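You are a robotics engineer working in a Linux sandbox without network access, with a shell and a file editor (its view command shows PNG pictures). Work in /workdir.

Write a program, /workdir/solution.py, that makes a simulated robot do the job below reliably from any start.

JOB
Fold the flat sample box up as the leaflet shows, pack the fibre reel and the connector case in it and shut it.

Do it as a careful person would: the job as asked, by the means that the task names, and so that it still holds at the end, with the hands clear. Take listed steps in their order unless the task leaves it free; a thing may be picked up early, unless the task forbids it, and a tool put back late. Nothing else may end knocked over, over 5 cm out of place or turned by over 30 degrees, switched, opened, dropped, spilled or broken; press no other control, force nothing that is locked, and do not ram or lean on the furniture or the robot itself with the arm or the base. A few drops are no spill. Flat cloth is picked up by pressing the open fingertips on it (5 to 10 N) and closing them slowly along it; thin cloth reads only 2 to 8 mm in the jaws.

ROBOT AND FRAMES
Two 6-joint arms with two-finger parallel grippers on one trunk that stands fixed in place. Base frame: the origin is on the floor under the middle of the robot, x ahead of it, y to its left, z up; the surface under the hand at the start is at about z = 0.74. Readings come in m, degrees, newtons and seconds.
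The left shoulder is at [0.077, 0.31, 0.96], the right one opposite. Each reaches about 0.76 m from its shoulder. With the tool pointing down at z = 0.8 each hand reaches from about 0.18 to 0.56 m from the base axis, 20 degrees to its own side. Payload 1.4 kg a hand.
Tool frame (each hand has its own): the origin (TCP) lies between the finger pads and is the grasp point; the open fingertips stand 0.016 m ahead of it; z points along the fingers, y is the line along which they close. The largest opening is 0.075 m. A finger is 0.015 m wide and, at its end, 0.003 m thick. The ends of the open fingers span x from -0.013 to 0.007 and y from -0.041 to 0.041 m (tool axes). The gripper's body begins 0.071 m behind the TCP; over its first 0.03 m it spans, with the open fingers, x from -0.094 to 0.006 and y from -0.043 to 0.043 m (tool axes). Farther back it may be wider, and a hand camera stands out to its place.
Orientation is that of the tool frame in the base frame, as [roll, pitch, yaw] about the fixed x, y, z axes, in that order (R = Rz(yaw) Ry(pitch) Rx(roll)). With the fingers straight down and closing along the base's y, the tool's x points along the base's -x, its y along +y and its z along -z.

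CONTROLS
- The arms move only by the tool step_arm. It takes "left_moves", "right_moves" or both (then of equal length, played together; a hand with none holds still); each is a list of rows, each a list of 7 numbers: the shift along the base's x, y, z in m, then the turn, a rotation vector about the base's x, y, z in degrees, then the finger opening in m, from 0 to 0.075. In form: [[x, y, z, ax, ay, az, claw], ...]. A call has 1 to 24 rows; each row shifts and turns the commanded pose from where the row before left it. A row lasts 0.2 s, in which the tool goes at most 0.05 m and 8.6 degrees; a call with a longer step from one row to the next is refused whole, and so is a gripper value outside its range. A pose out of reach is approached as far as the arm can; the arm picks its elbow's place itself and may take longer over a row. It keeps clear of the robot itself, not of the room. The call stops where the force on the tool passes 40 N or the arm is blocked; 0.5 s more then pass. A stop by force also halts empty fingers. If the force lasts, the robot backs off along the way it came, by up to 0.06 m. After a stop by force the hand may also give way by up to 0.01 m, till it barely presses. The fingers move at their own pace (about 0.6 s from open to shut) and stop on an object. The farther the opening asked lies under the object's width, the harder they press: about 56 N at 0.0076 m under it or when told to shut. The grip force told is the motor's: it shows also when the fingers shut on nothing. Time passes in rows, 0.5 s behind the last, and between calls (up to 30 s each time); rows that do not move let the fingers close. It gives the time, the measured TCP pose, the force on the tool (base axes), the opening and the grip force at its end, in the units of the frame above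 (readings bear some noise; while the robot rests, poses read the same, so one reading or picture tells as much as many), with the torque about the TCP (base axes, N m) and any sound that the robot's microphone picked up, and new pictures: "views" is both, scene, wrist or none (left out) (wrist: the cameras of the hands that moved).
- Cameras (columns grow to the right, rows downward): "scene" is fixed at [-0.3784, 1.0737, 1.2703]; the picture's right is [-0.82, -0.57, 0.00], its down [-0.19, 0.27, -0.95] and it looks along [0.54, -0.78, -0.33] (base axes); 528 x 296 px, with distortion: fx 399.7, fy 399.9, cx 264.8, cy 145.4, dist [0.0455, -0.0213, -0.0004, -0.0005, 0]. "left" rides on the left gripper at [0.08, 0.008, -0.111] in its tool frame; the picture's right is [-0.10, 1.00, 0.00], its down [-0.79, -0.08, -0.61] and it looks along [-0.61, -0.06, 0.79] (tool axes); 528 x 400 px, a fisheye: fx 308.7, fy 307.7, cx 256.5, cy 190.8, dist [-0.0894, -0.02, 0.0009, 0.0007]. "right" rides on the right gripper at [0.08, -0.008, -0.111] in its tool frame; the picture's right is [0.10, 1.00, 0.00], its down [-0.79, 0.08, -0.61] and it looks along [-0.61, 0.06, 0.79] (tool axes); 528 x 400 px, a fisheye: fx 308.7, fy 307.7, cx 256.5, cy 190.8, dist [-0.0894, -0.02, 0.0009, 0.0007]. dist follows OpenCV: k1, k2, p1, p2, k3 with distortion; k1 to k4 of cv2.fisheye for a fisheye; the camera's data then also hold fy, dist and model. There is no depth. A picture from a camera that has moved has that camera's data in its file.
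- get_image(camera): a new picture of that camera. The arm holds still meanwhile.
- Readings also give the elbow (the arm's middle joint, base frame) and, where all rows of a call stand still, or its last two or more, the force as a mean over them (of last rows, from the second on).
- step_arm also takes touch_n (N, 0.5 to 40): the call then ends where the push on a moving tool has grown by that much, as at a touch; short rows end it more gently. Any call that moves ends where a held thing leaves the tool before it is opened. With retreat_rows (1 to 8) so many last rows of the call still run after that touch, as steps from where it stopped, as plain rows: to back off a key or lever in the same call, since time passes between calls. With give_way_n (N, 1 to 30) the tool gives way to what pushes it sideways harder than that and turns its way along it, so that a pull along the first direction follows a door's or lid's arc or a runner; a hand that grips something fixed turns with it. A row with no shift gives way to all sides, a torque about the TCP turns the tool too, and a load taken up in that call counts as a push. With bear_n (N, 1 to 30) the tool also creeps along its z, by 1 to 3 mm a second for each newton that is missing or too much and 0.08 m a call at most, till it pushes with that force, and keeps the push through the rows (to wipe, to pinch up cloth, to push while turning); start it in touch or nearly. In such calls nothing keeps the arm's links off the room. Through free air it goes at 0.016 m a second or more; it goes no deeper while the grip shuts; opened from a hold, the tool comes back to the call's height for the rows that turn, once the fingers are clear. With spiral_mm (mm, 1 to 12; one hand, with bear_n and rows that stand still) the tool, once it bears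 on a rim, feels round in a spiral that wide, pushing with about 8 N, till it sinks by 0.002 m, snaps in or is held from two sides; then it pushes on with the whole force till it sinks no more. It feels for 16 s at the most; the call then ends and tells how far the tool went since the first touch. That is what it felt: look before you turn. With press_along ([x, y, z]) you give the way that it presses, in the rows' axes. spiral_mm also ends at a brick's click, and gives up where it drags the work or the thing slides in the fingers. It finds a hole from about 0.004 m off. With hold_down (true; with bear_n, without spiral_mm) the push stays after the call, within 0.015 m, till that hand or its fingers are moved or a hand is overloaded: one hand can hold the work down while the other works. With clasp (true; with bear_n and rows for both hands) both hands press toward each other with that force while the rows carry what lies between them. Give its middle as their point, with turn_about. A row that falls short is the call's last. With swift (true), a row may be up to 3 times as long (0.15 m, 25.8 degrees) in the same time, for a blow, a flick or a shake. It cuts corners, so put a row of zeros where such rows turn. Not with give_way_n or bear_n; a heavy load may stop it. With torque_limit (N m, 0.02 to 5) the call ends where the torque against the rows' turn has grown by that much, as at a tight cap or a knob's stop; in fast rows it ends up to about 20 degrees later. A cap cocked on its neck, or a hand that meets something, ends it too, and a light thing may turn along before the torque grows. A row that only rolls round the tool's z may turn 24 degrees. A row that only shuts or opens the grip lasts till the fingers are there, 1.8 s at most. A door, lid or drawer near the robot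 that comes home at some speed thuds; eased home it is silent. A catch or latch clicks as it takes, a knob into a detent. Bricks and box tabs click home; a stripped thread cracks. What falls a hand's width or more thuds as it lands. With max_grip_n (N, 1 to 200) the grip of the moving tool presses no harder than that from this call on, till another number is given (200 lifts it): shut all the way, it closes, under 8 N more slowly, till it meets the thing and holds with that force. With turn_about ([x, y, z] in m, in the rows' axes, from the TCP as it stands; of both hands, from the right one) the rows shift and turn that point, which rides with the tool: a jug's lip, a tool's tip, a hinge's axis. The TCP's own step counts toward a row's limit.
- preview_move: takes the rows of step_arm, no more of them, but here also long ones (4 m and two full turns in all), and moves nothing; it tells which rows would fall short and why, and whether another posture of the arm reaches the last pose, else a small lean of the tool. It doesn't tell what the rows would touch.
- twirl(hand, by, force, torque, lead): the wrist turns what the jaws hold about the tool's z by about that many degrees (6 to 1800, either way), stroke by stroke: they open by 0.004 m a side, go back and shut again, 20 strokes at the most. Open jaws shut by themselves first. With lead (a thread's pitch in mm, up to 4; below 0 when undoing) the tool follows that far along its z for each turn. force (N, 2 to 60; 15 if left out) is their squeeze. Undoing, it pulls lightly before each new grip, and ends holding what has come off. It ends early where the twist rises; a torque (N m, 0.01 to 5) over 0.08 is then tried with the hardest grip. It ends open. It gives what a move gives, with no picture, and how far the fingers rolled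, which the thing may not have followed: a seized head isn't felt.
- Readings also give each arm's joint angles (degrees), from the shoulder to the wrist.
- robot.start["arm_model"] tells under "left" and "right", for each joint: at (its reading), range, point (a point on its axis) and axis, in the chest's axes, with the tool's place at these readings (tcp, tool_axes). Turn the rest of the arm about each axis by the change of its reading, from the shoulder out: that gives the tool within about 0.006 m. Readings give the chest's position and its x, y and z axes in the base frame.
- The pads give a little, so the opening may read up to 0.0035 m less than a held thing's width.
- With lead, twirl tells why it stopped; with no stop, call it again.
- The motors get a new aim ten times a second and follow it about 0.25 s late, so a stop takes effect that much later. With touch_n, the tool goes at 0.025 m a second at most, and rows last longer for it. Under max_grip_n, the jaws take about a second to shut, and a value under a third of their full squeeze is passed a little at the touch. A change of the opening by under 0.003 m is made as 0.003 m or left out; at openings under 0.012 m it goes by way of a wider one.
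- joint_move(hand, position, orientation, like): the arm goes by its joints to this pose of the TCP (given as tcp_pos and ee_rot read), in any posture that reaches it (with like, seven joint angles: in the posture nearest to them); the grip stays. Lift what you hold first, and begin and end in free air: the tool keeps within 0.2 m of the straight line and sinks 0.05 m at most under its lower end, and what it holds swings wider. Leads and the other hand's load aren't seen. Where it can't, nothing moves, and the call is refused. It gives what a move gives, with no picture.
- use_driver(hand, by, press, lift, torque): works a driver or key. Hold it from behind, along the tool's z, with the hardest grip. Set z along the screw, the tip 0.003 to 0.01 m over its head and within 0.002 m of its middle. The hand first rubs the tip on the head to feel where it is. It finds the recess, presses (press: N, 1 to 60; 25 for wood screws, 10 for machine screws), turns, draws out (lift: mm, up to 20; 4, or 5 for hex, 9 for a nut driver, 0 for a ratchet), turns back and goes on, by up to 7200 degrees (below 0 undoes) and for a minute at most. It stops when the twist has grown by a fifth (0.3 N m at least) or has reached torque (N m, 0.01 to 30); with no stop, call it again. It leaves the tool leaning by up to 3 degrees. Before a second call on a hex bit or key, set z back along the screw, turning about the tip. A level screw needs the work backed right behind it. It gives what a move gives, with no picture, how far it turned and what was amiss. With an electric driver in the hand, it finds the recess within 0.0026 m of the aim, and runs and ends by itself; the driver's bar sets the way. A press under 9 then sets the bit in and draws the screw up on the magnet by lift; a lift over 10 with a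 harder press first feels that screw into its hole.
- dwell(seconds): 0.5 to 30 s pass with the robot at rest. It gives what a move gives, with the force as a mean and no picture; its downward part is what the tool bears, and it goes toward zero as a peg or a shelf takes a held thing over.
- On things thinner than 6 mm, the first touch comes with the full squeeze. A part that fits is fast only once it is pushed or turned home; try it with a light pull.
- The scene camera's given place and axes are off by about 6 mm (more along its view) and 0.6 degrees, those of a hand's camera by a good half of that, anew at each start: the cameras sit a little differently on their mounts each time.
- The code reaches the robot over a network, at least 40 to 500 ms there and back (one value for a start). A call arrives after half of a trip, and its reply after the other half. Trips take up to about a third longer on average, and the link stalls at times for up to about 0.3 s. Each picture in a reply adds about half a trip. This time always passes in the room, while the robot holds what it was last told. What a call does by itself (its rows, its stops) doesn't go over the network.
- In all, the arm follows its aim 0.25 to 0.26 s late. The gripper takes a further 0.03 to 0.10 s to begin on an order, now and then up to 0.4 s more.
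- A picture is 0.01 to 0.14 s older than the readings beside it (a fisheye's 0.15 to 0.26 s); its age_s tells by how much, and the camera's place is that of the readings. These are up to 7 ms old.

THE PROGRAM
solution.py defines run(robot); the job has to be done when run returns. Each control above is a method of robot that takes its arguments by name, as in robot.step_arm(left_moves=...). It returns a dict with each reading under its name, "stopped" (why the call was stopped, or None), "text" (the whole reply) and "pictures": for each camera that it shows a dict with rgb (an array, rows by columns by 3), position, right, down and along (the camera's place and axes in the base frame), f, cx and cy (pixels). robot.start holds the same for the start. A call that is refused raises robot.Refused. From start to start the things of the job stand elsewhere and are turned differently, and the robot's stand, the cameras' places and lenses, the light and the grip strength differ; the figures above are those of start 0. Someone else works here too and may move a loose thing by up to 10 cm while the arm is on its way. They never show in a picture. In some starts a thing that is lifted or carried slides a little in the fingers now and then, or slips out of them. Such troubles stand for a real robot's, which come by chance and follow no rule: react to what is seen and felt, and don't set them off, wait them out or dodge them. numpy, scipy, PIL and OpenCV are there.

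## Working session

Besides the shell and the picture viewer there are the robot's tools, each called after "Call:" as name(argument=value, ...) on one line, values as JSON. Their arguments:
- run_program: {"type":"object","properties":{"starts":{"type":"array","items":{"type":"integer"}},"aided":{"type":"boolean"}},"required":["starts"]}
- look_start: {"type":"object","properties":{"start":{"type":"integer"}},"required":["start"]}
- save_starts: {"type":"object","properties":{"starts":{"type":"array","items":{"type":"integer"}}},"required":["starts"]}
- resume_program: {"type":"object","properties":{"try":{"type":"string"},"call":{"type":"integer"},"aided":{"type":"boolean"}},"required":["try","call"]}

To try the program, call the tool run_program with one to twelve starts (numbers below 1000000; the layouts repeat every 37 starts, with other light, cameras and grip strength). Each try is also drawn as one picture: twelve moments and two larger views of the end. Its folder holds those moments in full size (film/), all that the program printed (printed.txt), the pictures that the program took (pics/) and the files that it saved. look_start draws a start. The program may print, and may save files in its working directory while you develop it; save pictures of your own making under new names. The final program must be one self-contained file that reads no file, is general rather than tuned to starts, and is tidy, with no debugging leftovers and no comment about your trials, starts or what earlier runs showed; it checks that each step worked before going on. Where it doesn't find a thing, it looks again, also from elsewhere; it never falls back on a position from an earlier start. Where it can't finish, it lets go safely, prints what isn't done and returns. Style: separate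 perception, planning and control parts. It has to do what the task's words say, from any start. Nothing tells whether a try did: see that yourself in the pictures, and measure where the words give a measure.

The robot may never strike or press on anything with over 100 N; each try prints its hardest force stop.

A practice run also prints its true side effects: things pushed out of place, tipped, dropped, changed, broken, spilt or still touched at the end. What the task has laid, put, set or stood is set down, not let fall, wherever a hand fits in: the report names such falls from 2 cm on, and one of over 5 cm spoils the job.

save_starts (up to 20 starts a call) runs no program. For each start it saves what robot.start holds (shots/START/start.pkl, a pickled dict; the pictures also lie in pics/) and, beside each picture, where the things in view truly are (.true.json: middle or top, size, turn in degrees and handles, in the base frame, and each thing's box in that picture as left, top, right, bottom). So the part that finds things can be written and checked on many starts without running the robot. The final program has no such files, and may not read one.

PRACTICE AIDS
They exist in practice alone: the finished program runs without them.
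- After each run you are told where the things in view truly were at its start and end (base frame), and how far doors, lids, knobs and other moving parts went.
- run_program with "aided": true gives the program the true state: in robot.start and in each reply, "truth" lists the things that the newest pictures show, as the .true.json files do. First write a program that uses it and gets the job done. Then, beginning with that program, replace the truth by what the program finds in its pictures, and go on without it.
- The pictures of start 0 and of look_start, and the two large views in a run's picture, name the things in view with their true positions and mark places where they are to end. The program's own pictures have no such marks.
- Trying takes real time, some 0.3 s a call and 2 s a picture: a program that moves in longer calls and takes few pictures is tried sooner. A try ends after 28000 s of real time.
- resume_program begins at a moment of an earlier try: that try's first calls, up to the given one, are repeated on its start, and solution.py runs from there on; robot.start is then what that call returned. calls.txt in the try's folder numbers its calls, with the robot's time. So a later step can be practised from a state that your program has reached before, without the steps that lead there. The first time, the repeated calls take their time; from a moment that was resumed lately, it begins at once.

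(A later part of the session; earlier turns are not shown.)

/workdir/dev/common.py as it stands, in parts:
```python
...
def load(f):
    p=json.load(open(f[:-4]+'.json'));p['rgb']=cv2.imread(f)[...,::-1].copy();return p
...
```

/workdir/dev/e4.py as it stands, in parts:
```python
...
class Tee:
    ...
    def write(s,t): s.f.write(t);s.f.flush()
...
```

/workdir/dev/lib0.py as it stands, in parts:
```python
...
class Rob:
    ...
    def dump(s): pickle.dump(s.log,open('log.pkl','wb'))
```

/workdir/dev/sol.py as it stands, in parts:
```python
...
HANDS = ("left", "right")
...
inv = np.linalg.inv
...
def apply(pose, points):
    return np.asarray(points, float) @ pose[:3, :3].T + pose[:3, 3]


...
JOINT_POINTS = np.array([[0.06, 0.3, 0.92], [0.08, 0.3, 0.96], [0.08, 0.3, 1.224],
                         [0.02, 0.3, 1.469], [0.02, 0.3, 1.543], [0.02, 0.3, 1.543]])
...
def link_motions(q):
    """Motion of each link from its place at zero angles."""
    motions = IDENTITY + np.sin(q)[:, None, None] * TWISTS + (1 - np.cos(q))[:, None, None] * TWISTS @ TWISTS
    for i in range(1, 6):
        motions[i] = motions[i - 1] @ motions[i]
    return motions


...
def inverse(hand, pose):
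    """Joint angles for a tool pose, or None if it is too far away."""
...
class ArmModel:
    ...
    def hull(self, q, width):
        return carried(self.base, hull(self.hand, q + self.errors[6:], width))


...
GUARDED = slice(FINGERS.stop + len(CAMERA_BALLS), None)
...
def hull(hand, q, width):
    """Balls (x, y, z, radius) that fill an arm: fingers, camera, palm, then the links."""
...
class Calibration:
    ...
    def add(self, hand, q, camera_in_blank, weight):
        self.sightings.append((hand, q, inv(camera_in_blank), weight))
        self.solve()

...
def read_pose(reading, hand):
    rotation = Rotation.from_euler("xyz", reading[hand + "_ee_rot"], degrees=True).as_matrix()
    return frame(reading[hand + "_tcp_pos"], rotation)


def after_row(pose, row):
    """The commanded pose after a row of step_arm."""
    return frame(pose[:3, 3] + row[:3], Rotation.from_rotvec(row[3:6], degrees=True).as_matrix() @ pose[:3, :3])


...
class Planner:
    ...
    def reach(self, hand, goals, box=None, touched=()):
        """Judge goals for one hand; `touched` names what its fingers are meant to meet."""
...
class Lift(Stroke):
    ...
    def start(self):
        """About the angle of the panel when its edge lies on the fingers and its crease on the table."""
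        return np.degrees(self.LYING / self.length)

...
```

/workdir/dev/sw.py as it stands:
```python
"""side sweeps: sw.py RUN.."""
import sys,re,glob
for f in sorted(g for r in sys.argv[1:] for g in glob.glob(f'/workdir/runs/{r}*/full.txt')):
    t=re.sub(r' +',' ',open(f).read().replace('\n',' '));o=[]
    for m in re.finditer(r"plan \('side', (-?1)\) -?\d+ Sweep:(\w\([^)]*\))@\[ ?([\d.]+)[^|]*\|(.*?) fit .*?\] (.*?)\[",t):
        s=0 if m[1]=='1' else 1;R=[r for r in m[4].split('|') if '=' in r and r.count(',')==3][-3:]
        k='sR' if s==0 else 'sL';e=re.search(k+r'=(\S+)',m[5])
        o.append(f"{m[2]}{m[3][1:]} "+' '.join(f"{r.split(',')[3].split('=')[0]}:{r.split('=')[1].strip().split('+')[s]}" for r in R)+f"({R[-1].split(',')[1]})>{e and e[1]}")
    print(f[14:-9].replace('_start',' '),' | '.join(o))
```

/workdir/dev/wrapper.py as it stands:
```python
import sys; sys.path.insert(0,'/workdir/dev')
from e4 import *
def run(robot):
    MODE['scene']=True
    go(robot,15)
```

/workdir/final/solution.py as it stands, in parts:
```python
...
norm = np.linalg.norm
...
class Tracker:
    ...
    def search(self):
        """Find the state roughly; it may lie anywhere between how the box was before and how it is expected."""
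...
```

Call:
run_program(starts=[1], aided=true)

```text
start 1: the program ran to its end; ended at 29 s after 19 calls; force stops 0; side effects: none; picture: runs/094_start1/film.png
truly, at the start (base frame, m): flat sample box middle [0.434, 0.067, 0.741], turned -3.0 degrees; fibre reel middle [0.481, -0.137, 0.753], turned -35.0 degrees; flat sample box inside top [0.435, 0.068, 0.743], turned -3.0 degrees; connector case middle [0.465, -0.249, 0.752], turned 51.0 degrees; flat sample box left side middle [0.326, 0.072, 0.741], turned to 0.0 degrees (shut 90.0, open 0.0); flat sample box left back ear middle [0.332, 0.17, 0.741], turned to 0.0 degrees (shut 90.0, open 0.0); flat sample box back wall middle [0.44, 0.165, 0.741], turned to -0.0 degrees (shut 90.0, open 0.0); flat sample box left front ear middle [0.321, -0.028, 0.741], turned to -0.0 degrees (shut 90.0, open 0.0); flat sample box left lid wing middle [0.347, 0.266, 0.741], turned to 0.0 degrees (shut 90.0, open 0.0); flat sample box front wall middle [0.429, -0.032, 0.741], turned to -0.0 degrees (shut 90.0, open 0.0); flat sample box lid middle [0.445, 0.258, 0.741], turned to 0.0 degrees (shut 90.0, open 0.0); flat sample box wall top middle [0.428, -0.056, 0.741], turned to -0.0 degrees (shut 90.0, open 0.0); flat sample box inner wall middle [0.427, -0.081, 0.741], turned to 0.0 degrees (shut 90.0, open 0.0); flat sample box right side middle [0.542, 0.061, 0.741], turned to 0.0 degrees (shut 90.0, open 0.0); flat sample box right back ear middle [0.547, 0.158, 0.741], turned to 0.0 degrees (shut 90.0, open 0.0); flat sample box lid flap middle [0.449, 0.346, 0.741], turned to 0.0 degrees (shut 90.0, open 0.0)
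truly, at the end (base frame, m): flat sample box middle [0.434, 0.067, 0.741], turned -3.0 degrees; fibre reel middle [0.481, -0.137, 0.753], turned -35.0 degrees; flat sample box inside top [0.435, 0.068, 0.743], turned -3.0 degrees; connector case middle [0.465, -0.249, 0.752], turned 51.0 degrees; flat sample box left back ear middle [0.332, 0.17, 0.741], turned to 0.0 degrees (shut 90.0, open 0.0); flat sample box left side middle [0.326, 0.072, 0.741], turned to 0.0 degrees (shut 90.0, open 0.0); flat sample box back wall middle [0.44, 0.165, 0.741], turned to -0.0 degrees (shut 90.0, open 0.0); flat sample box left lid wing middle [0.347, 0.266, 0.741], turned to 0.0 degrees (shut 90.0, open 0.0); flat sample box left front ear middle [0.321, -0.028, 0.741], turned to -0.0 degrees (shut 90.0, open 0.0); flat sample box lid middle [0.445, 0.258, 0.741], turned to 0.0 degrees (shut 90.0, open 0.0); flat sample box front wall middle [0.429, -0.032, 0.741], turned to -0.0 degrees (shut 90.0, open 0.0); flat sample box wall top middle [0.428, -0.056, 0.741], turned to -0.0 degrees (shut 90.0, open 0.0); flat sample box right back ear middle [0.547, 0.158, 0.741], turned to 0.0 degrees (shut 90.0, open 0.0); flat sample box inner wall middle [0.427, -0.081, 0.741], turned to 0.0 degrees (shut 90.0, open 0.0); flat sample box right side middle [0.542, 0.061, 0.741], turned to 0.0 degrees (shut 90.0, open 0.0); flat sample box lid flap middle [0.449, 0.346, 0.741], turned to 0.0 degrees (shut 90.0, open 0.0)
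truly, parts that move: flat sample box left side turns from 90 (shut) to 0 (open) degrees: 0 at the start, 0 to 0 on the way, 0 at the end; flat sample box left back ear turns from 90 (shut) to 0 (open) degrees: 0 at the start, 0 to 0 on the way, 0 at the end; flat sample box back wall turns from 90 (shut) to 0 (open) degrees: -0 at the start, -0 to -0 on the way, -0 at the end; flat sample box left front ear turns from 90 (shut) to 0 (open) degrees: -0 at the start, -0 to -0 on the way, -0 at the end; flat sample box left lid wing turns from 90 (shut) to 0 (open) degrees: 0 at the start, 0 to 0 on the way, 0 at the end; flat sample box front wall turns from 90 (shut) to 0 (open) degrees: -0 at the start, -0 to -0 on the way, -0 at the end; flat sample box lid turns from 90 (shut) to 0 (open) degrees: 0 at the start, 0 to 0 on the way, 0 at the end; flat sample box wall top turns from 90 (shut) to 0 (open) degrees: -0 at the start, -0 to -0 on the way, -0 at the end
zero L [0.3112, 0.1125, 0.9762] R [0.2385, -0.4879, 0.9704] [ 0.  0. -0.] [ 0. -1.  1.] [] None
in L [0.3112, 0.1125, 0.9762] R [0.2444, -0.3405, 0.9708] [ 4. -0.  2.] [ 1.  0. -1.] [] None
out L [0.3112, 0.1125, 0.9762] R [0.233, -0.4817, 0.9688] [-3.  3. -3.] [ 0. -0.  0.] [] None
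reach and back in one L [0.3112, 0.1125, 0.9762] R [0.4165, -0.4917, 0.9707] [-9.  4. -4.] [-0. -1.  0.] [' row 5 (row 5: joint 4 at its end (1 is at the shoulder); short by 0.025 m and 0.0 degrees)'] None
zero L [0.3112, 0.1125, 0.9762] R [0.4167, -0.4916, 0.971] [-10.   4.  -5.] [-0.  0. -0.] [] None
reach L [0.3112, 0.1125, 0.9762] R [0.4182, -0.4918, 0.9725] [-10.   2.  -5.] [ 1. -1.  0.] [' row 1 (row 1: joint 4 at its end (1 is at the shoulder); short by 0.039 m and 0.0 degrees)'] None
zero L [0.3112, 0.1125, 0.9762] R [0.4183, -0.4918, 0.9725] [-10.   4.  -5.] [ 0. -0. -0.] [] None
zero L [0.3112, 0.1125, 0.9762] R [0.4184, -0.4917, 0.9725] [-10.   4.  -4.] [-0.  0. -1.] [] None
back L [0.3112, 0.1125, 0.9762] R [0.212, -0.4863, 0.9694] [ 4. -2.  2.] [ 0.  0. -1.] [] None
left in L [0.3136, -0.028, 0.9787] R [0.213, -0.4886, 0.9688] [ 4. -2.  2.] [-8.  7. -6.] ['row 4 (row 4: joint 4 at its end (1 is at the shoulder); short by 0.022 m and 0.0 degrees)'] None
meet and back in one L [0.3138, -0.0286, 0.9785] R [0.2098, -0.4833, 0.9653] [-2.  2. -3.] [-7.  9. -5.] [] None
zero L [0.3139, -0.0287, 0.9785] R [0.2098, -0.4846, 0.9653] [-3.  4. -3.] [-7.  8. -5.] [] None
meet L [0.314, -0.0288, 0.9786] R [0.2051, -0.161, 0.9665] [-3. -2. -3.] [-7.  7. -4.] [] None
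zero L [0.3141, -0.0289, 0.9787] R [0.2062, -0.1589, 0.9672] [-3. -6. -2.] [-6.  7. -5.] [] None
zero L [0.3141, -0.0289, 0.9787] R [0.2063, -0.1588, 0.9673] [-3. -4. -2.] [-7.  7. -4.] [] None
back L [0.3142, -0.029, 0.9787] R [0.2187, -0.2708, 0.9668] [4. 1. 2.] [-6.  7. -4.] [] None
both meet L [0.3122, -0.0331, 0.9798] R [0.2157, -0.2563, 0.9663] [ 3. -1.  1.] [-7.  9. -4.] ['row 1 (row 1: joint 4 at its end (1 is at the shoulder); short by 0.011 m and 0.0 degrees)'] None
zero L [0.3122, -0.0333, 0.9798] R [0.2159, -0.2558, 0.9662] [ 3. -2.  1.] [-7.  8. -6.] [] None
both back L [0.3085, 0.1237, 0.9706] R [0.2074, -0.4128, 0.9654] [-3.  4. -3.] [ 6. -5.  3.] [] None
```

```bash
cd /workdir; cp dev/wrapper.py solution.py; python3 - <<'E'
import pickle,glob,numpy as np,re
for run in sorted(glob.glob('/workdir/runs/09[123]_*')):
    try: log=pickle.load(open(run+'/log.pkl','rb'))
    except Exception: continue
    S=[e for e in log if e[1]=='step_arm']
    for i,e in enumerate(S):
        n,name,kw,r,st=e
        for l in r['text'].split('\n'):
            if 'out of reach' in l:
                m=re.search(r'(left|right) hand.*?row (\d+): (.*?); short by ([\d.]+) m and ([\d.]+)',l)
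                row=np.array(kw[m[1]+'_moves'][int(m[2])-1])
                print(run[-11:],n,m[1],m[2],'of',len(kw[m[1]+'_moves']),m[3][:22],'short',m[4],m[5],'row %.4f %.1f'%(np.linalg.norm(row[:3]),np.linalg.norm(row[3:6])),'dt %.1f'%(r['time_s']-S[i-1][3]['time_s']),len(l))
E
```

```text
091_start37 24 right 4 of 8 joint 4 at its end (1  short 0.013 0.0 row 0.0112 0.0 dt 1.4 149
091_start47 22 right 4 of 8 joint 4 at its end (1  short 0.008 0.0 row 0.0112 0.0 dt 1.6 149
091_start51 23 right 4 of 8 joint 4 at its end (1  short 0.007 0.0 row 0.0112 0.0 dt 1.8 149
091_start57 24 right 5 of 8 joint 4 at its end (1  short 0.011 0.0 row 0.0112 0.0 dt 1.7 149
092_start46 454 left 11 of 18 the arm would meet the short 0.009 5.0 row 0.0150 8.1 dt 2.8 141
093_start37 230 left 2 of 2 the arm would meet the short 0.005 0.0 row 0.0196 1.2 dt 1.0 139
093_start37 601 right 11 of 13 joint 4 at its end (1  short 0.006 2.0 row 0.0048 1.8 dt 2.8 151
093_start37 614 left 1 of 6 the arm would meet the short 0.003 0.0 row 0.0162 1.9 dt 1.8 139
093_start44 623 right 6 of 11 the arm would meet the short 0.018 6.0 row 0.0201 6.7 dt 4.4 140
093_start56 273 left 16 of 22 the arm would meet the short 0.009 5.0 row 0.0108 5.6 dt 4.0 141
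093_start56 290 left 5 of 18 the arm would meet the short 0.004 0.0 row 0.0394 1.5 dt 2.1 139
093_start58 134 right 3 of 15 the arm would meet the short 0.008 0.0 row 0.0075 0.0 dt 1.4 140
093_start58 315 left 14 of 22 the arm would meet the short 0.009 5.0 row 0.0106 5.6 dt 3.8 141
093_start58 339 right 6 of 14 the arm would meet the short 0.005 0.0 row 0.0077 0.0 dt 1.9 140
093_start58 349 left 6 of 19 the arm would meet the short 0.021 6.0 row 0.0227 6.0 dt 2.5 139
093_start58 645 left 8 of 17 joint 4 at its end (1  short 0.021 2.0 row 0.0306 3.5 dt 2.3 148
093_start62 235 left 3 of 3 the arm would meet the short 0.004 0.0 row 0.0055 0.3 dt 1.3 139
093_start62 237 left 1 of 7 the arm would meet the short 0.016 1.0 row 0.0212 1.3 dt 0.8 139
093_start62 239 left 4 of 20 the arm would meet the short 0.019 0.0 row 0.0326 0.0 dt 1.5 139
093_start62 624 right 3 of 13 joint 4 at its end (1  short 0.011 0.0 row 0.0276 0.7 dt 5.3 149
093_start62 641 left 4 of 7 the arm would meet the short 0.01 0.0 row 0.0104 0.1 dt 1.4 138
093_start66 150 right 3 of 3 the arm would meet the short 0.004 0.0 row 0.0158 1.6 dt 1.2 140
093_start66 304 right 6 of 13 the arm would meet the short 0.006 0.0 row 0.0330 3.0 dt 1.8 140
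093_start66 363 left 1 of 4 the arm would meet the short 0.028 7.0 row 0.0324 7.5 dt 0.8 139
093_start72 274 left 6 of 18 the arm would meet the short 0.019 8.0 row 0.0198 8.0 dt 2.3 139
093_start72 286 right 1 of 14 the arm would meet the short 0.013 2.0 row 0.0134 1.7 dt 0.8 140
093_start72 287 left 8 of 12 the arm would meet the short 0.006 2.0 row 0.0079 2.6 dt 2.2 139
093_start72 567 right 5 of 13 the arm would meet the short 0.006 1.0 row 0.0266 5.1 dt 1.6 140
093_start72 568 left 1 of 16 the arm would meet the short 0.01 1.0 row 0.0115 1.4 dt 0.8 138
093_start72 726 right 17 of 24 joint 4 at its end (1  short 0.006 6.0 row 0.0064 6.7 dt 8.1 151
```

```bash
cd /workdir; cat src/10_arm.py | sed -n 1,114p; cat > dev/gd.py <<'E'
"""collect commanded joints of both arms per row, with the guard's verdict"""
import sys,pickle,glob,re,numpy as np
sys.path.insert(0,'/workdir/dev')
from sol import *
out=[]
for run in sorted(glob.glob('/workdir/runs/09[1235-9]_*'))+sorted(glob.glob('/workdir/runs/1*')):
    try: log=pickle.load(open(run+'/log.pkl','rb'))
    except Exception: continue
    if log[0][0]!=1: continue
    C=None
    for n,name,kw,r,st in log:
        if 'left_tcp_pos' not in r: continue
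        M={h:read_pose(r,h) for h in HANDS}
        if C is None:
            s=pickle.load(open(f"/workdir/shots/{int(run.split('start')[1])%37}/start.pkl",'rb'))
            C={h:M[h] if h+'_moves' not in kw else read_pose(s,h) for h in HANDS}
        if name!='step_arm': continue
        m=re.search(r'(left|right) hand out of reach.*?row (\d+): (.*?); short by ([\d.]+) m and ([\d.]+)',r['text'])
        N=max(len(kw.get(h+'_moves',[])) for h in HANDS)
        if not r['stopped']:
          for i in range(int(m[2]) if m else N):
            ev=m and i==int(m[2])-1
            for h in HANDS:
                if h+'_moves' in kw:
                    row=np.array(kw[h+'_moves'][i])
                    if ev and h==m[1]: row=row*max(0,1-float(m[4])/norm(row[:3]))
                    C[h]=after_row(C[h],row)
            if norm(C['left'][:3,3]-C['right'][:3,3])<.5:
                q=[inverse(h,C[h]) for h in HANDS]
                last=ev or i==N-1
                if q[0] is not None and q[1] is not None: out.append((run[-11:],n,bool(ev and 'meet' in m[3]),m[1] if ev else '',*q,[np.radians(np.delete(r[h+'_joint angles'],2)) for h in HANDS] if last else None))
        else: C=M
pickle.dump(out,open('/tmp/gd.pkl','wb'));print(len(out),sum(o[2] for o in out))
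E
python3 dev/gd.py; python3 - <<'E'
import sys,pickle,numpy as np
sys.path.insert(0,'/workdir/dev')
from sol import *
D=pickle.load(open('/tmp/gd.pkl','rb'))
names=['palm']*9+['barrel']*4+['upper']*5+['fore']*7+['j4']*2+['wrist']*4
def G(a,b):
    A,B=hull('left',a,0)[GUARDED],hull('right',b,0)[GUARDED]
    g=cdist(A[:,:3],B[:,:3])-A[:,3:]-B[:,3];i,j=np.unravel_index(g.argmin(),g.shape);return 1000*g.min(),i,j
for o in D:
    if o[2]:
        g,i,j=G(o[4],o[5]);gm=G(*o[6])[0];g2=G(o[4],o[6][1])[0] if o[3]=='left' else G(o[6][0],o[5])[0]
        print(o[0],o[1],o[3],f'{g:.0f} meas {gm:.0f} mixed {g2:.0f}',names[i],i,names[j],j)
import collections
low=collections.defaultdict(list)
for o in D[::2]:
    if not o[2]:
        g,i,j=G(o[4],o[5])
        if g<30: low[tuple(sorted((names[i],names[j])))].append(g)
for k,v in low.items(): print(k,len(v),np.percentile(v,(0,5,25,50)).round())
E
```

```text
# ---------------------------------------------------------------------------
# Model of the arm (given for the left one; the right one is its mirror image)
# ---------------------------------------------------------------------------

JOINT_AXES = np.array([[0, 0, -1], [0, 1, 0], [0, 1, 0], [0, 1, 0], [-1, 0, 0], [0, 1, 0]], float)
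JOINT_POINTS = np.array([[0.06, 0.3, 0.92], [0.08, 0.3, 0.96], [0.08, 0.3, 1.224],
                         [0.02, 0.3, 1.469], [0.02, 0.3, 1.543], [0.02, 0.3, 1.543]])
TWISTS = np.array([(hinge(point, axis, np.pi / 2) - hinge(point, axis, -np.pi / 2)) / 2 for point, axis in zip(JOINT_POINTS, JOINT_AXES)])
JOINT_RANGES = np.radians([[-148, 173], [-88, 118], [2, 175], [-88, 88], [2, 178], [-118, 118]])
TOOL_AT_ZERO = frame((0.064, 0.1337, 1.543), rx(90))
MIRROR = np.diag([1.0, -1.0, 1.0, 1.0])
JOINT_STIFFNESS = np.array([80.0, 80, 80, 10, 10, 10])
GEAR_PLAY = np.radians([0.25, 0.1, 0.04, 0.12, 0.2, 0.25])
TIP = 0.016
OPEN = 0.075


def sided(hand, pose):
    return pose if hand == "left" else MIRROR @ pose @ MIRROR


def link_motions(q):
    """Motion of each link from its place at zero angles."""
    motions = IDENTITY + np.sin(q)[:, None, None] * TWISTS + (1 - np.cos(q))[:, None, None] * TWISTS @ TWISTS
    for i in range(1, 6):
        motions[i] = motions[i - 1] @ motions[i]
    return motions


def forward(hand, q):
    return sided(hand, link_motions(q)[-1] @ TOOL_AT_ZERO)


def jacobian(hand, q):
    """Shift of the TCP and turn of the tool for each joint, as a 6x6 matrix."""
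    motions = link_motions(q)
    tcp = (motions[-1] @ TOOL_AT_ZERO)[:3, 3]
    axes = np.einsum("nij,nj->in", motions[:, :3, :3], JOINT_AXES)
    levers = (tcp - motions[:, :3, 3]).T - np.einsum("nij,nj->in", motions[:, :3, :3], JOINT_POINTS)
    return np.vstack([cross(axes, levers), axes]) * np.array((1,) * 6 if hand == "left" else (1, -1, 1, -1, 1, -1))[:, None]


def inverse(hand, pose):
    """Joint angles for a tool pose, or None if it is too far away."""
    pose = sided(hand, pose)
    x, _, z, tcp = pose[:3].T
    wrist = tcp - 0.044 * x - 0.1663 * z - (0.06, 0.3, 0.96)
    azimuth = math.atan2(wrist[1], wrist[0])
    out = np.array([math.cos(azimuth), math.sin(azimuth), 0])
    pitch = math.atan2(z @ out, z[2]) % (2 * np.pi)
    reach, height = wrist @ out - 0.02 - 0.074 * math.sin(pitch), wrist[2] - 0.074 * math.cos(pitch)
    upper, fore = 0.264, math.hypot(0.06, 0.245)
    cosine = (reach ** 2 + height ** 2 - upper ** 2 - fore ** 2) / (2 * upper * fore)
    if abs(cosine) > 1:
        return None
    bend = math.acos(cosine)
    shoulder = math.atan2(reach, height) - math.atan2(fore * math.sin(bend), upper + fore * cosine)
    elbow = bend + math.atan2(0.06, 0.245)
    swing = math.acos(max(-1, min(1, z[0] * out[1] - z[1] * out[0])))
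    q = np.array([-azimuth, shoulder, elbow, pitch - shoulder - elbow, swing, 0.0])
    q[5] = -heading(forward("left", q).T[:3, :3] @ pose[:3, :3])
    return q


def friction_band(q):
    """How far each motor's aim leads its joint in a slow move; the shoulder's grows with its load."""
    lever = np.array([0.264, 0.139, 0.08]) @ np.sin(np.cumsum(q[1:4]) - (0, 0.24, 0))
    return np.radians([0.4, 0.53 + 3.4 * lever, 0.84, 0.74, 0.77, 0.78])


def strain_for(hand, q, wrench):
    """How far the motors' aims must lead for a wrench, and the share of it that they may give:
    a command that lies too far from the arm makes the robot take it as blocked."""
    motion = jacobian(hand, q)
    strain = motion.T @ wrench / JOINT_STIFFNESS
    share = 1 / max(1, norm(motion[:3] @ strain) / 0.104, np.degrees(abs(strain[:3]).max()) / 4.4)
    return share * strain, share


def stiffness(hand, q, direction):
    """Force for each metre that the TCP is held back along a direction."""
    motion = jacobian(hand, q)[:3]
    return direction @ inv(motion / JOINT_STIFFNESS @ motion.T + 0.0003 * np.eye(3)) @ direction


def joint_room(q):
    """Least distance of any joint from its end, in degrees; negative if out of reach."""
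    if q is None:
        return -90.0
    stretch = (q[2] - np.radians(22)) / 2.4
    return np.degrees(min((q - JOINT_RANGES[:, 0]).min(), (JOINT_RANGES[:, 1] - q).min(), stretch))


class ArmModel:
    """Where the tool truly is for given motor angles: a shifted base and joint zeros."""

    SPREAD = np.r_[0.012, 0.008, 0.006, 0.005, 0.008, 0.002, np.radians([0.4, 0.5, 0.5, 2.5, 2, 2.5])]

    def __init__(self, hand, errors=np.zeros(12)):
        self.hand, self.errors = hand, errors
        foot = sided(hand, frame(JOINT_POINTS[0]))
        self.base = foot @ from_vector(errors[:6]) @ inv(foot)

    def tool(self, q):
        return self.base @ forward(self.hand, q + self.errors[6:])

    def joints(self, pose):
        q = inverse(self.hand, inv(self.base) @ pose)
        return None if q is None else q - self.errors[6:]

    def hull(self, q, width):
        return carried(self.base, hull(self.hand, q + self.errors[6:], width))


78699 21
092_start46 454 left 44 meas 45 mixed 49 wrist 29 fore 20
093_start37 230 left 17 meas 36 mixed 45 palm 0 palm 8
093_start37 614 left 44 meas 49 mixed 43 wrist 29 fore 19
093_start44 623 right 14 meas 16 mixed 9 palm 6 wrist 29
093_start56 273 left 31 meas 68 mixed 65 wrist 29 fore 20
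093_start56 290 left 50 meas 40 mixed 37 wrist 29 fore 20
093_start58 134 right 79 meas 22 mixed 87 palm 2 wrist 29
093_start58 315 left 50 meas 64 mixed 58 wrist 29 fore 19
093_start58 339 right 23 meas 30 mixed 23 wrist 29 fore 21
093_start58 349 left 41 meas 44 mixed 38 wrist 29 fore 19
093_start62 235 left 77 meas 72 mixed 75 palm 8 palm 6
093_start62 237 left 70 meas 69 mixed 70 palm 8 palm 6
093_start62 239 left 72 meas 82 mixed 88 palm 8 palm 6
093_start62 641 left 41 meas 68 mixed 59 wrist 29 upper 17
093_start66 304 right 2 meas 29 mixed -3 upper 15 wrist 29
093_start66 363 left 78 meas 76 mixed 75 palm 8 palm 6
093_start72 274 left 42 meas 37 mixed 31 palm 8 palm 6
093_start72 286 right 8 meas 41 mixed 8 palm 8 palm 7
093_start72 287 left 32 meas 65 mixed 68 wrist 29 palm 8
093_start72 567 right 63 meas 59 mixed 63 upper 17 wrist 29
093_start72 568 left 63 meas 58 mixed 57 upper 17 wrist 29
('palm', 'wrist') 370 [-46. -21.   1.  15.]
('upper', 'wrist') 183 [-40. -30. -12.   5.]
('palm', 'upper') 5 [-2.  3. 21. 24.]
('j4', 'wrist') 82 [-41. -31.  -9.  13.]
('j4', 'palm') 156 [-34. -21.  -0.  10.]
('palm', 'palm') 470 [-38. -24.  -2.  15.]
('fore', 'wrist') 143 [-14.  -4.   4.  17.]
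('fore', 'palm') 12 [-3. -1.  7. 12.]
('barrel', 'palm') 13 [-44. -42. -31. -19.]
('wrist', 'wrist') 51 [-21. -18. -11.  -2.]
('barrel', 'wrist') 9 [-32. -32. -16. -15.]
```

```bash
cd /workdir; python3 - <<'E'
import re
s=open('dev/gd.py').read()
a=s.index("    C=None");b=s.index("        if name!='step_arm'")
s=s[:a]+"""    try: n0,_,_,_,job,_=pickle.load(open(run+'/ck_0.pkl','rb'))
    except Exception: continue
    C={h:job.rig.servos[h].command for h in HANDS}
    for n,name,kw,r,st in log:
        if 'left_tcp_pos' not in r or n<=n0: continue
        M={h:read_pose(r,h) for h in HANDS}
"""+s[b:]
s=s.replace("from sol import *","from sol import *\nimport h")
open('dev/gd.py','w').write(s)
E
python3 dev/gd.py; cat > /tmp/g2.py <<'E'
import sys,pickle,numpy as np
sys.path.insert(0,'/workdir/dev')
from sol import *
D=pickle.load(open('/tmp/gd.pkl','rb'))
names=['palm']*9+['barrel']*4+['upper']*5+['fore']*7+['j4']*2+['wrist']*4
def G(a,b):
    A,B=hull('left',a,0)[GUARDED],hull('right',b,0)[GUARDED]
    g=cdist(A[:,:3],B[:,:3])-A[:,3:]-B[:,3];i,j=np.unravel_index(g.argmin(),g.shape);return 1000*g.min(),i,j
for o in D:
    if o[2]:
        g,i,j=G(o[4],o[5]);gm=G(*o[6])[0];g2=G(o[4],o[6][1])[0] if o[3]=='left' else G(o[6][0],o[5])[0]
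        print(o[0],o[1],o[3],f'{g:.0f} meas {gm:.0f} mixed {g2:.0f}',names[i],i,names[j],j)
import collections
low=collections.defaultdict(list)
for o in D[::2]:
    if not o[2]:
        g,i,j=G(o[4],o[5])
        if g<30: low[tuple(sorted((names[i],names[j])))].append(g)
for k,v in low.items(): print(k,len(v),np.percentile(v,(0,5,25,50)).round())
E
python3 /tmp/g2.py
```

```text
78243 22
092_start46 454 left 47 meas 45 mixed 49 wrist 29 fore 20
093_start37 230 left 47 meas 36 mixed 45 palm 2 palm 7
093_start37 614 left 44 meas 49 mixed 43 wrist 29 fore 19
093_start44 623 right 14 meas 16 mixed 9 palm 6 wrist 29
093_start56 273 left 52 meas 68 mixed 65 wrist 29 upper 17
093_start56 290 left 40 meas 40 mixed 37 wrist 29 upper 17
093_start58 134 right 15 meas 22 mixed 21 palm 1 wrist 29
093_start58 315 left 50 meas 64 mixed 58 wrist 29 fore 19
093_start58 339 right 23 meas 30 mixed 23 wrist 29 fore 21
093_start58 349 left 41 meas 44 mixed 38 wrist 29 fore 19
093_start62 235 left 109 meas 72 mixed 75 palm 8 wrist 29
093_start62 237 left 70 meas 69 mixed 70 palm 8 palm 6
093_start62 239 left 72 meas 82 mixed 88 palm 8 palm 6
093_start62 641 left 41 meas 68 mixed 59 wrist 29 upper 17
093_start66 150 right 40 meas 42 mixed 46 palm 6 palm 2
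093_start66 304 right 2 meas 29 mixed -3 upper 15 wrist 29
093_start66 363 left 78 meas 76 mixed 75 palm 8 palm 6
093_start72 274 left 36 meas 37 mixed 31 wrist 29 upper 17
093_start72 286 right 33 meas 41 mixed 34 wrist 29 fore 20
093_start72 287 left 62 meas 65 mixed 68 j4 25 upper 17
093_start72 567 right 55 meas 59 mixed 56 fore 19 wrist 29
093_start72 568 left 55 meas 58 mixed 57 fore 19 wrist 29
('wrist', 'wrist') 2 [22. 23. 24. 26.]
('palm', 'palm') 92 [ 5. 14. 20. 25.]
('j4', 'wrist') 20 [16. 16. 22. 26.]
('palm', 'wrist') 55 [10. 12. 21. 25.]
('j4', 'palm') 16 [17. 19. 23. 25.]
('fore', 'wrist') 50 [ 8. 11. 16. 21.]
('upper', 'wrist') 18 [ 5.  9. 12. 20.]
```

```bash
cd /workdir; cat > /tmp/g3.py <<'E'
import sys,pickle,numpy as np
sys.path.insert(0,'/workdir/dev')
from sol import *
D=pickle.load(open('/tmp/gd.pkl','rb'))
names=np.array(['fing']*26+['cam']+['stalk']*3+['palm']*9+['barrel']*4+['upper']*5+['fore']*7+['j4']*2+['wrist']*4)
K=list(dict.fromkeys(names));idx=[np.flatnonzero(names==k)[0] for k in K]
def G(a,b):
    A,B=hull('left',a,0),hull('right',b,0)
    g=cdist(A[:,:3],B[:,:3])-A[:,3:]-B[:,3]
    g=np.minimum.reduceat(np.minimum.reduceat(g,idx,0),idx,1);return 1000*np.minimum(g,g.T)
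N=np.array([G(o[4],o[5]) for o in D[::2] if not o[2]]);lo=N.min(0);lo5=np.sort(N,0)[8]
print(K);print(lo.round().astype(int))
for o in D:
    if o[2]:
        g=G(o[4],o[5]);e=np.triu(g-lo5-1000)+1000;order=np.argsort(e.ravel())[:4]
        print(o[0],o[1],o[3],*[f'{K[i//9]}-{K[i%9]} {g.ravel()[i]:.0f}({e.ravel()[i]:.0f})' for i in order])
E
python3 /tmp/g3.py
```

```text
[np.str_('fing'), np.str_('cam'), np.str_('stalk'), np.str_('palm'), np.str_('barrel'), np.str_('upper'), np.str_('fore'), np.str_('j4'), np.str_('wrist')]
[[  9 -26   2  -4  18  98  55  40  22]
 [-26 -10   9 -40 -31  25  27  12 -13]
 [  2   9  42 -15  24  78  70  57  28]
 [ -4 -40 -15   5  22  55  30  17  10]
 [ 18 -31  24  22  59  41  59  54  44]
 [ 98  25  78  55  41 189  38  32   5]
 [ 55  27  70  30  59  38  43  41   8]
 [ 40  12  57  17  54  32  41  66  16]
 [ 22 -13  28  10  44   5   8  16  22]]
092_start46 454 left barrel-fore 91(27) palm-fore 68(30) fore-wrist 47(32) fing-fore 104(37)
093_start37 230 left cam-wrist -19(-16) stalk-wrist 31(-10) stalk-barrel 53(21) cam-barrel 10(25)
093_start37 614 left fing-upper 122(7) palm-upper 78(8) barrel-fore 85(21) palm-fore 61(23)
093_start44 623 right fing-wrist 30(-8) palm-wrist 14(-2) barrel-wrist 55(6) stalk-fore 88(9)
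093_start56 273 left upper-wrist 52(33) fore-wrist 53(38) barrel-fore 109(44) palm-upper 118(48)
093_start56 290 left upper-wrist 40(21) upper-fore 81(29) upper-j4 76(32) barrel-upper 84(33)
093_start58 134 right fing-wrist 38(-1) palm-wrist 15(-1) barrel-wrist 50(1) barrel-barrel 90(20)
093_start58 315 left fore-wrist 50(35) barrel-fore 105(41) palm-fore 82(44) upper-wrist 68(49)
093_start58 339 right fore-fore 41(-8) fore-j4 39(-6) barrel-fore 62(-3) upper-j4 44(-1)
093_start58 349 left upper-wrist 43(24) barrel-fore 89(24) fore-wrist 41(26) upper-fore 82(29)
093_start62 235 left cam-wrist -3(0) stalk-wrist 51(10) cam-fore 79(47) stalk-fore 127(48)
093_start62 237 left stalk-wrist 42(1) cam-wrist 1(4) stalk-stalk 104(40) stalk-barrel 77(45)
093_start62 239 left cam-wrist 2(5) stalk-wrist 46(6) stalk-stalk 109(45) fing-fing 80(49)
093_start62 641 left palm-fore 47(9) fing-fore 78(12) barrel-fore 80(16) upper-wrist 41(22)
093_start66 150 right stalk-wrist 18(-23) cam-wrist -19(-16) stalk-barrel 33(2) cam-barrel -13(2)
093_start66 304 right upper-wrist 2(-16) upper-fore 37(-16) palm-upper 57(-14) upper-j4 31(-13)
093_start66 363 left cam-wrist 8(11) stalk-wrist 55(14) stalk-stalk 106(43) fing-fing 87(57)
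093_start72 274 left upper-wrist 36(17) upper-fore 80(27) barrel-fore 94(29) fore-wrist 44(30)
093_start72 286 right fore-fore 45(-4) fore-j4 43(-2) upper-j4 43(-2) upper-fore 52(-0)
093_start72 287 left cam-wrist -11(-8) stalk-wrist 40(-0) upper-fore 70(17) upper-j4 62(17)
093_start72 567 right fore-wrist 55(40) barrel-fore 108(43) palm-fore 83(45) fing-fore 121(54)
093_start72 568 left fore-wrist 55(40) barrel-fore 107(43) palm-fore 82(44) fing-fore 121(54)
```

```bash
cd /workdir; cat > /tmp/g4.py <<'E'
import sys,pickle,numpy as np
sys.path.insert(0,'/workdir/dev')
from sol import *
np.set_printoptions(suppress=True,linewidth=200)
D=pickle.load(open('/tmp/gd.pkl','rb'))
def loc(a,b,ha,hb):
    A,B=hull(ha,a,0)[GUARDED],hull(hb,b,0)[GUARDED]
    g=cdist(A[27:,:3],B[16:22,:3])-A[27:,3:]-B[16:22,3]
    M=link_motions(b)[2];m=(1,1,1) if hb=='left' else (1,-1,1)
    p=apply(inv(M),A[29,:3]*m)-JOINT_POINTS[2];d=inv(M)[:3,:3]@((A[29,:3]-A[27,:3])*m)
    return 1000*g.min(),(1000*p).round(),(d/norm(d)).round(1)
seen=set()
for o in D:
    for args in((o[4],o[5],'left','right'),(o[5],o[4],'right','left')):
        if not o[2] and (o[0],o[1]) in seen: continue
        g,p,d=loc(*args)
        if g<(65 if o[2] else 32): print('EVENT' if o[2] else '     ',o[0],o[1],args[2][0],f'{g:.0f}',p,d);seen.add((o[0],o[1]))
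E
python3 /tmp/g4.py | sort -r | head -70
```

```text
EVENT 093_start72 568 r 55 [ -70. -128.   59.] [-0.3  0.9  0. ]
EVENT 093_start72 567 r 55 [ -70. -128.   59.] [-0.3  0.9  0. ]
EVENT 093_start72 286 l 33 [ 38. -54. 107.] [-0.2  1.   0.2]
EVENT 093_start72 274 l 36 [ 19. -95.  64.] [-0.2  1.   0.1]
EVENT 093_start66 304 r 16 [120. -38.  11.] [-0.6  0.8  0.1]
EVENT 093_start62 641 l 41 [ 20. -87.  81.] [-0.3  0.9 -0.3]
EVENT 093_start58 349 l 41 [ 10. -94.  78.] [-0.2  1.   0.1]
EVENT 093_start58 339 l 23 [ 25. -53. 120.] [-0.2  1.   0.1]
EVENT 093_start58 315 l 50 [ -47. -123.   66.] [-0.3  0.9  0.1]
EVENT 093_start56 290 l 40 [  23. -100.   63.] [-0.1  1.   0.1]
EVENT 093_start56 273 l 52 [ -15. -122.   48.] [-0.2  1.   0.1]
EVENT 093_start37 614 l 44 [ -75. -115.   68.] [-0.4  0.9  0.1]
EVENT 092_start46 454 l 47 [ -76. -117.   76.] [-0.3  0.9 -0. ]
      093_start73 290 r 30 [-85. -96. 157.] [-0.4  0.9  0.1]
      093_start72 297 l 29 [ 16. -74. 125.] [-0.3  1.   0.2]
      093_start72 296 l 26 [ 10. -74. 117.] [-0.3  1.   0.2]
      093_start72 295 l 29 [ -7. -89. 155.] [-0.2  0.9  0.3]
      093_start72 289 l 30 [  5. -84. 141.] [-0.2  0.9  0.2]
      093_start72 273 l 25 [ 16. -68. 127.] [-0.3  1.   0.1]
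      093_start72 272 l 17 [  4. -68. 115.] [-0.3  1.   0.1]
      093_start72 271 l 24 [-24. -87. 166.] [-0.2  0.9  0.3]
      093_start72 269 l 31 [ 14. -76. 155.] [-0.2  0.9  0.2]
      093_start72 265 l 31 [ 54. -94.  32.] [-0.1  1.   0. ]
      093_start66 305 r 19 [122. -39.  17.] [-0.6  0.8  0.1]
      093_start66 280 r 24 [ 69. -67.  52.] [-0.7  0.7  0.3]
      093_start66 279 r 26 [102. -54.  43.] [-0.7  0.7  0.2]
      093_start66 273 r 10 [ 85. -58.  40.] [-0.7  0.7 -0. ]
      093_start66 272 r 25 [105. -57.  46.] [-0.7  0.7  0. ]
      093_start62 636 l 28 [ 20. -69. 138.] [-0.4  0.9 -0.4]
      093_start58 348 l 14 [ -1. -69. 133.] [-0.2  1.   0.2]
      093_start58 347 l 13 [-13. -75. 119.] [-0.3  1.   0.2]
      093_start58 346 l 32 [-31. -91. 180.] [-0.2  0.9  0.4]
      093_start58 342 l 30 [ 17. -75. 128.] [-0.2  1.   0.1]
      093_start58 339 l 31 [ 35. -53. 124.] [-0.2  1.   0.1]
      093_start58 328 l 31 [ 25. -65. 149.] [-0.2  1.   0.1]
      093_start58 327 l 18 [  9. -65. 136.] [-0.3  1.   0.1]
      093_start58 326 l 23 [-29. -80. 180.] [-0.2  0.9  0.3]
      093_start58 324 l 30 [ 20. -67. 157.] [-0.2  1.   0.2]
      093_start58 320 l 31 [ 73. -81.  45.] [-0.1  1.  -0. ]
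      093_start56 289 l 23 [  9. -73. 121.] [-0.2  1.   0.2]
      093_start56 288 l 20 [  3. -72. 116.] [-0.2  1.   0.2]
      093_start56 287 l 28 [-24. -92. 166.] [-0.2  0.9  0.3]
      093_start37 747 r 26 [-82. -96. 126.] [-0.2  1.   0.2]
      093_start37 746 r 27 [ -62. -101.  138.] [-0.2  1.   0.2]
      093_start37 743 r 31 [ -56. -104.  138.] [-0.2  1.   0.2]
```

```bash
cd /workdir; cat dev/rl.py | head -30; python3 dev/rl.py 093 092 2>&1 | cut -c1-330; python3 dev/sw.py 093 2>&1 | cut -c1-200
```

```text
"""first roll of each run: rl.py RUN.."""
import sys,re,glob
for f in sorted(g for r in sys.argv[1:] for g in glob.glob(f'/workdir/runs/{r}*/full.txt')):
    t=re.sub(r' +',' ',open(f).read().replace('\n',' '));i=t.find('Roll:')
    if i<0: continue
    st={}
    for k,v in re.findall(r'\b(s[RL]|fe[RL])=(-?\d+)',t[:i]): st[k]=v
    u=t[i:];u=u[:u.find(' fit ')];u=re.sub(r'!! \d+ stopped in row \d+ \(\w+ hand\): the (\w+).*?\[\]',r'!\1',u);u=re.sub(r'~~ \d+ heard ','',u).replace('click, click','CC').replace(' | ','|')
    p=u.split('|');k=next(n for n,x in enumerate(p) if n and '[' in x)
    print(f[14:-9].replace('_start',' '),'/'.join(st[x] for x in('sR','sL','feR','feL')),p[0][5:17],p[k-1].split('=')[1],'|'.join(p[k:k+4]).replace('[ ','[').replace('  ',' '))
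092 39 83/89/79/98 r(90,14,15)@ 91+63+26 [12.6 0. ],297=90+97+53|[4.2 3.5],127=90+70+104|CC ~~click 425 [1.8 20.8],133=91+81+100|=89+80+98 
092 40 86/91/84/91 l(-90,14,0)@ 91+67+24 !force [10.9 1.5],292=90+98+54|[1.7 1.4],91=90+71+109|CC ~~click 429 [-1.4 19.7],138=91+83+98|=89+83+96 
092 42 86/85/86/84 r(90,14,15)@ 91+65+26 [13.5 -0.3],304=89+97+52|[2.8 2.9],88=90+71+109|CC ~~click 378 [0.9 17.7],136=91+80+100|=89+80+99 
092 46 87/86/83/84 l(-90,14,0)@ 91+68+24 [11.5 1. ],274=89+97+57|[0.9 3. ],86=90+71+109|CC ~~click 415 [-1.4 18.1],142=91+80+100|=89+80+99 
092 51 87/88/88/86 l(-90,14,15) 91+68+26 [11.9 1.1],299=89+97+52|[6.5 3.4],157=89+75+95|CC ~~click 398 [0.2 19.9],136=91+81+99|=89+81+98 
093 37 90/83/95/82 r(90,14,0)@[ 91+62+32 [11.8 -2.2],296=88+97+55|[2.4 2.2],89=90+72+109|CC ~~click 575 [-1.1 15.9],141=91+81+100|=89+80+99 
093 44 82/89/86/84 r(90,14,0)@[ 91+76+19 [15.7 -2.7],302=90+98+53|[9.1 1.1],169=90+74+96|CC ~~click 439 [0.5 5.8],158=91+81+100|=89+81+98 
093 47 86/84/94/101 l(-90,14,15) 91+63+29 [12.4 0. ],329=90+97+48|[-0.9 4. ],88=90+72+109|CC ~~click 434 [-2.9 20.3],137=91+80+101|=89+79+100 
093 49 90/84/87/80 l(-90,14,0)@ 91+64+24 [12.2 1.1],289=90+97+54|[0.6 2.8],91=90+71+109|CC ~~click 357 [-1.1 18.8],141=91+82+98|=89+82+97 
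093 56 85/84/95/82 r(90,14,15)@ 91+63+28 [13.5 0.6],298=88+93+57|[3.8 2.8],90=90+72+108|CC ~~click 442 [0.8 16.7],143=91+80+100|=89+79+100 
093 57 84/82/83/81 l(-90,14,0)@ 92+52+37 [12.9 0.5],316=87+67+79|[1. 2.8],85=90+65+115|[0. 21.9],119=91+64+116|[-0.7 21.6],133=91+63+117
093 58 83/84/95/95 r(90,14,0)@[ 92+59+21 [15.7 -2.2],288=88+78+74|[4.6 0.4],86=90+71+109|[4.4 23.1],115=91+74+106|[4.5 24. ],120=91+75+105
093 62 84/86/89/79 l(-90,14,0)@ 91+56+33 !held [7.5 -2.4],279=88+51+100|[-2.4 1.4],88=91+57+122|[-1.6 14.9],119=91+59+120|[-1.6 11.8],130=91+60+119
093 68 84/84/82/82 l(-90,14,15) 92+54+35 !force [12.6 3. ],319=87+73+77|[3.7 3.7],89=90+69+111|[1.4 15.1],134=91+70+110|[1.6 17.2],134=91+70+110
093 72 85/85/81/92 r(90,14,15)@ 91+62+28 [8.4 1.1],293=88+85+67|[-1.3 4.1],86=90+71+109|[-3. 27.2],129=91+79+102|CC ~~click 460 [-2.9 26.8],125=91+80+101
093 73 85/84/92/86 r(90,14,0)@[ 92+62+29 !force [10.7 1.6],298=90+97+55|[1.4 2.6],85=90+71+109|CC ~~click 416 [1.3 19.7],130=91+80+100|=89+79+100 
093 37 r(90,22,18).4 16:142 19:144 21:144(155)>83 | r(90,22,0).4 17:147 20:149 21:155(162)>90 | l(90,33,18).35 15:143 19:145 21:146(155)>85+4
093 44 r(90,22,18).36 19:137 17:144 18:150(160)>82+3 | r(-90,22,18).35 16:148 19:151 21:157(160)>89+3
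093 47 r(-90,22,18).37 16:146 19:148 21:150(151)>86 | l(-90,22,0).45 15:142 18:144 20:145(154)>83
093 49 l(-90,22,0).37 15:148 18:154 21:158(159)>90 | l(-90,33,18).4 16:142 19:144 21:146(152)>85
093 56 r(-90,33,0).39 14:146 17:148 21:150(152)>86+3 | r(90,22,0).45 15:144 18:146 21:148(152)>85+3
093 57 r(-90,22,18).34 15:142 18:145 21:147(151)>84 | l(-90,10,0).43 15:142 18:145 20:147(154)>85+4
093 58 r(-90,33,0).46 12:143 16:144 18:147(156)>84+3 | r(90,22,18).41 10:142 13:144 15:145(156)>83+3
093 62 l(90,22,18).35 16:145 19:146 21:147(155)>84 | l(90,22,0).4 16:143 19:145 21:147(155)>86
093 66 r(-90,22,18).33 15:142 18:144 21:146(153)>85-4 | r(-90,22,18).34 16:134 19:135 21:135(152)>85 | l(-90,22,0).45 8:34 6:34(130)>34 | l(-90,22,18).49 6:30 3:30 3:30(182)>30 | l(-90,22,18).51 7:20 
093 68 r(-90,22,18).34 14:142 17:145 21:146(152)>84+3 | l(-90,33,18).37 16:144 19:145 21:146(154)>84
093 72 l(90,22,18).36 15:144 18:147 21:148(152)>85+3 | r(90,22,18).4 15:143 19:145 21:147(153)>85
093 73 r(-90,33,0).36 15:144 18:145 21:147(156)>83 | r(90,33,0).45 16:143 19:145 21:147(152)>85
```

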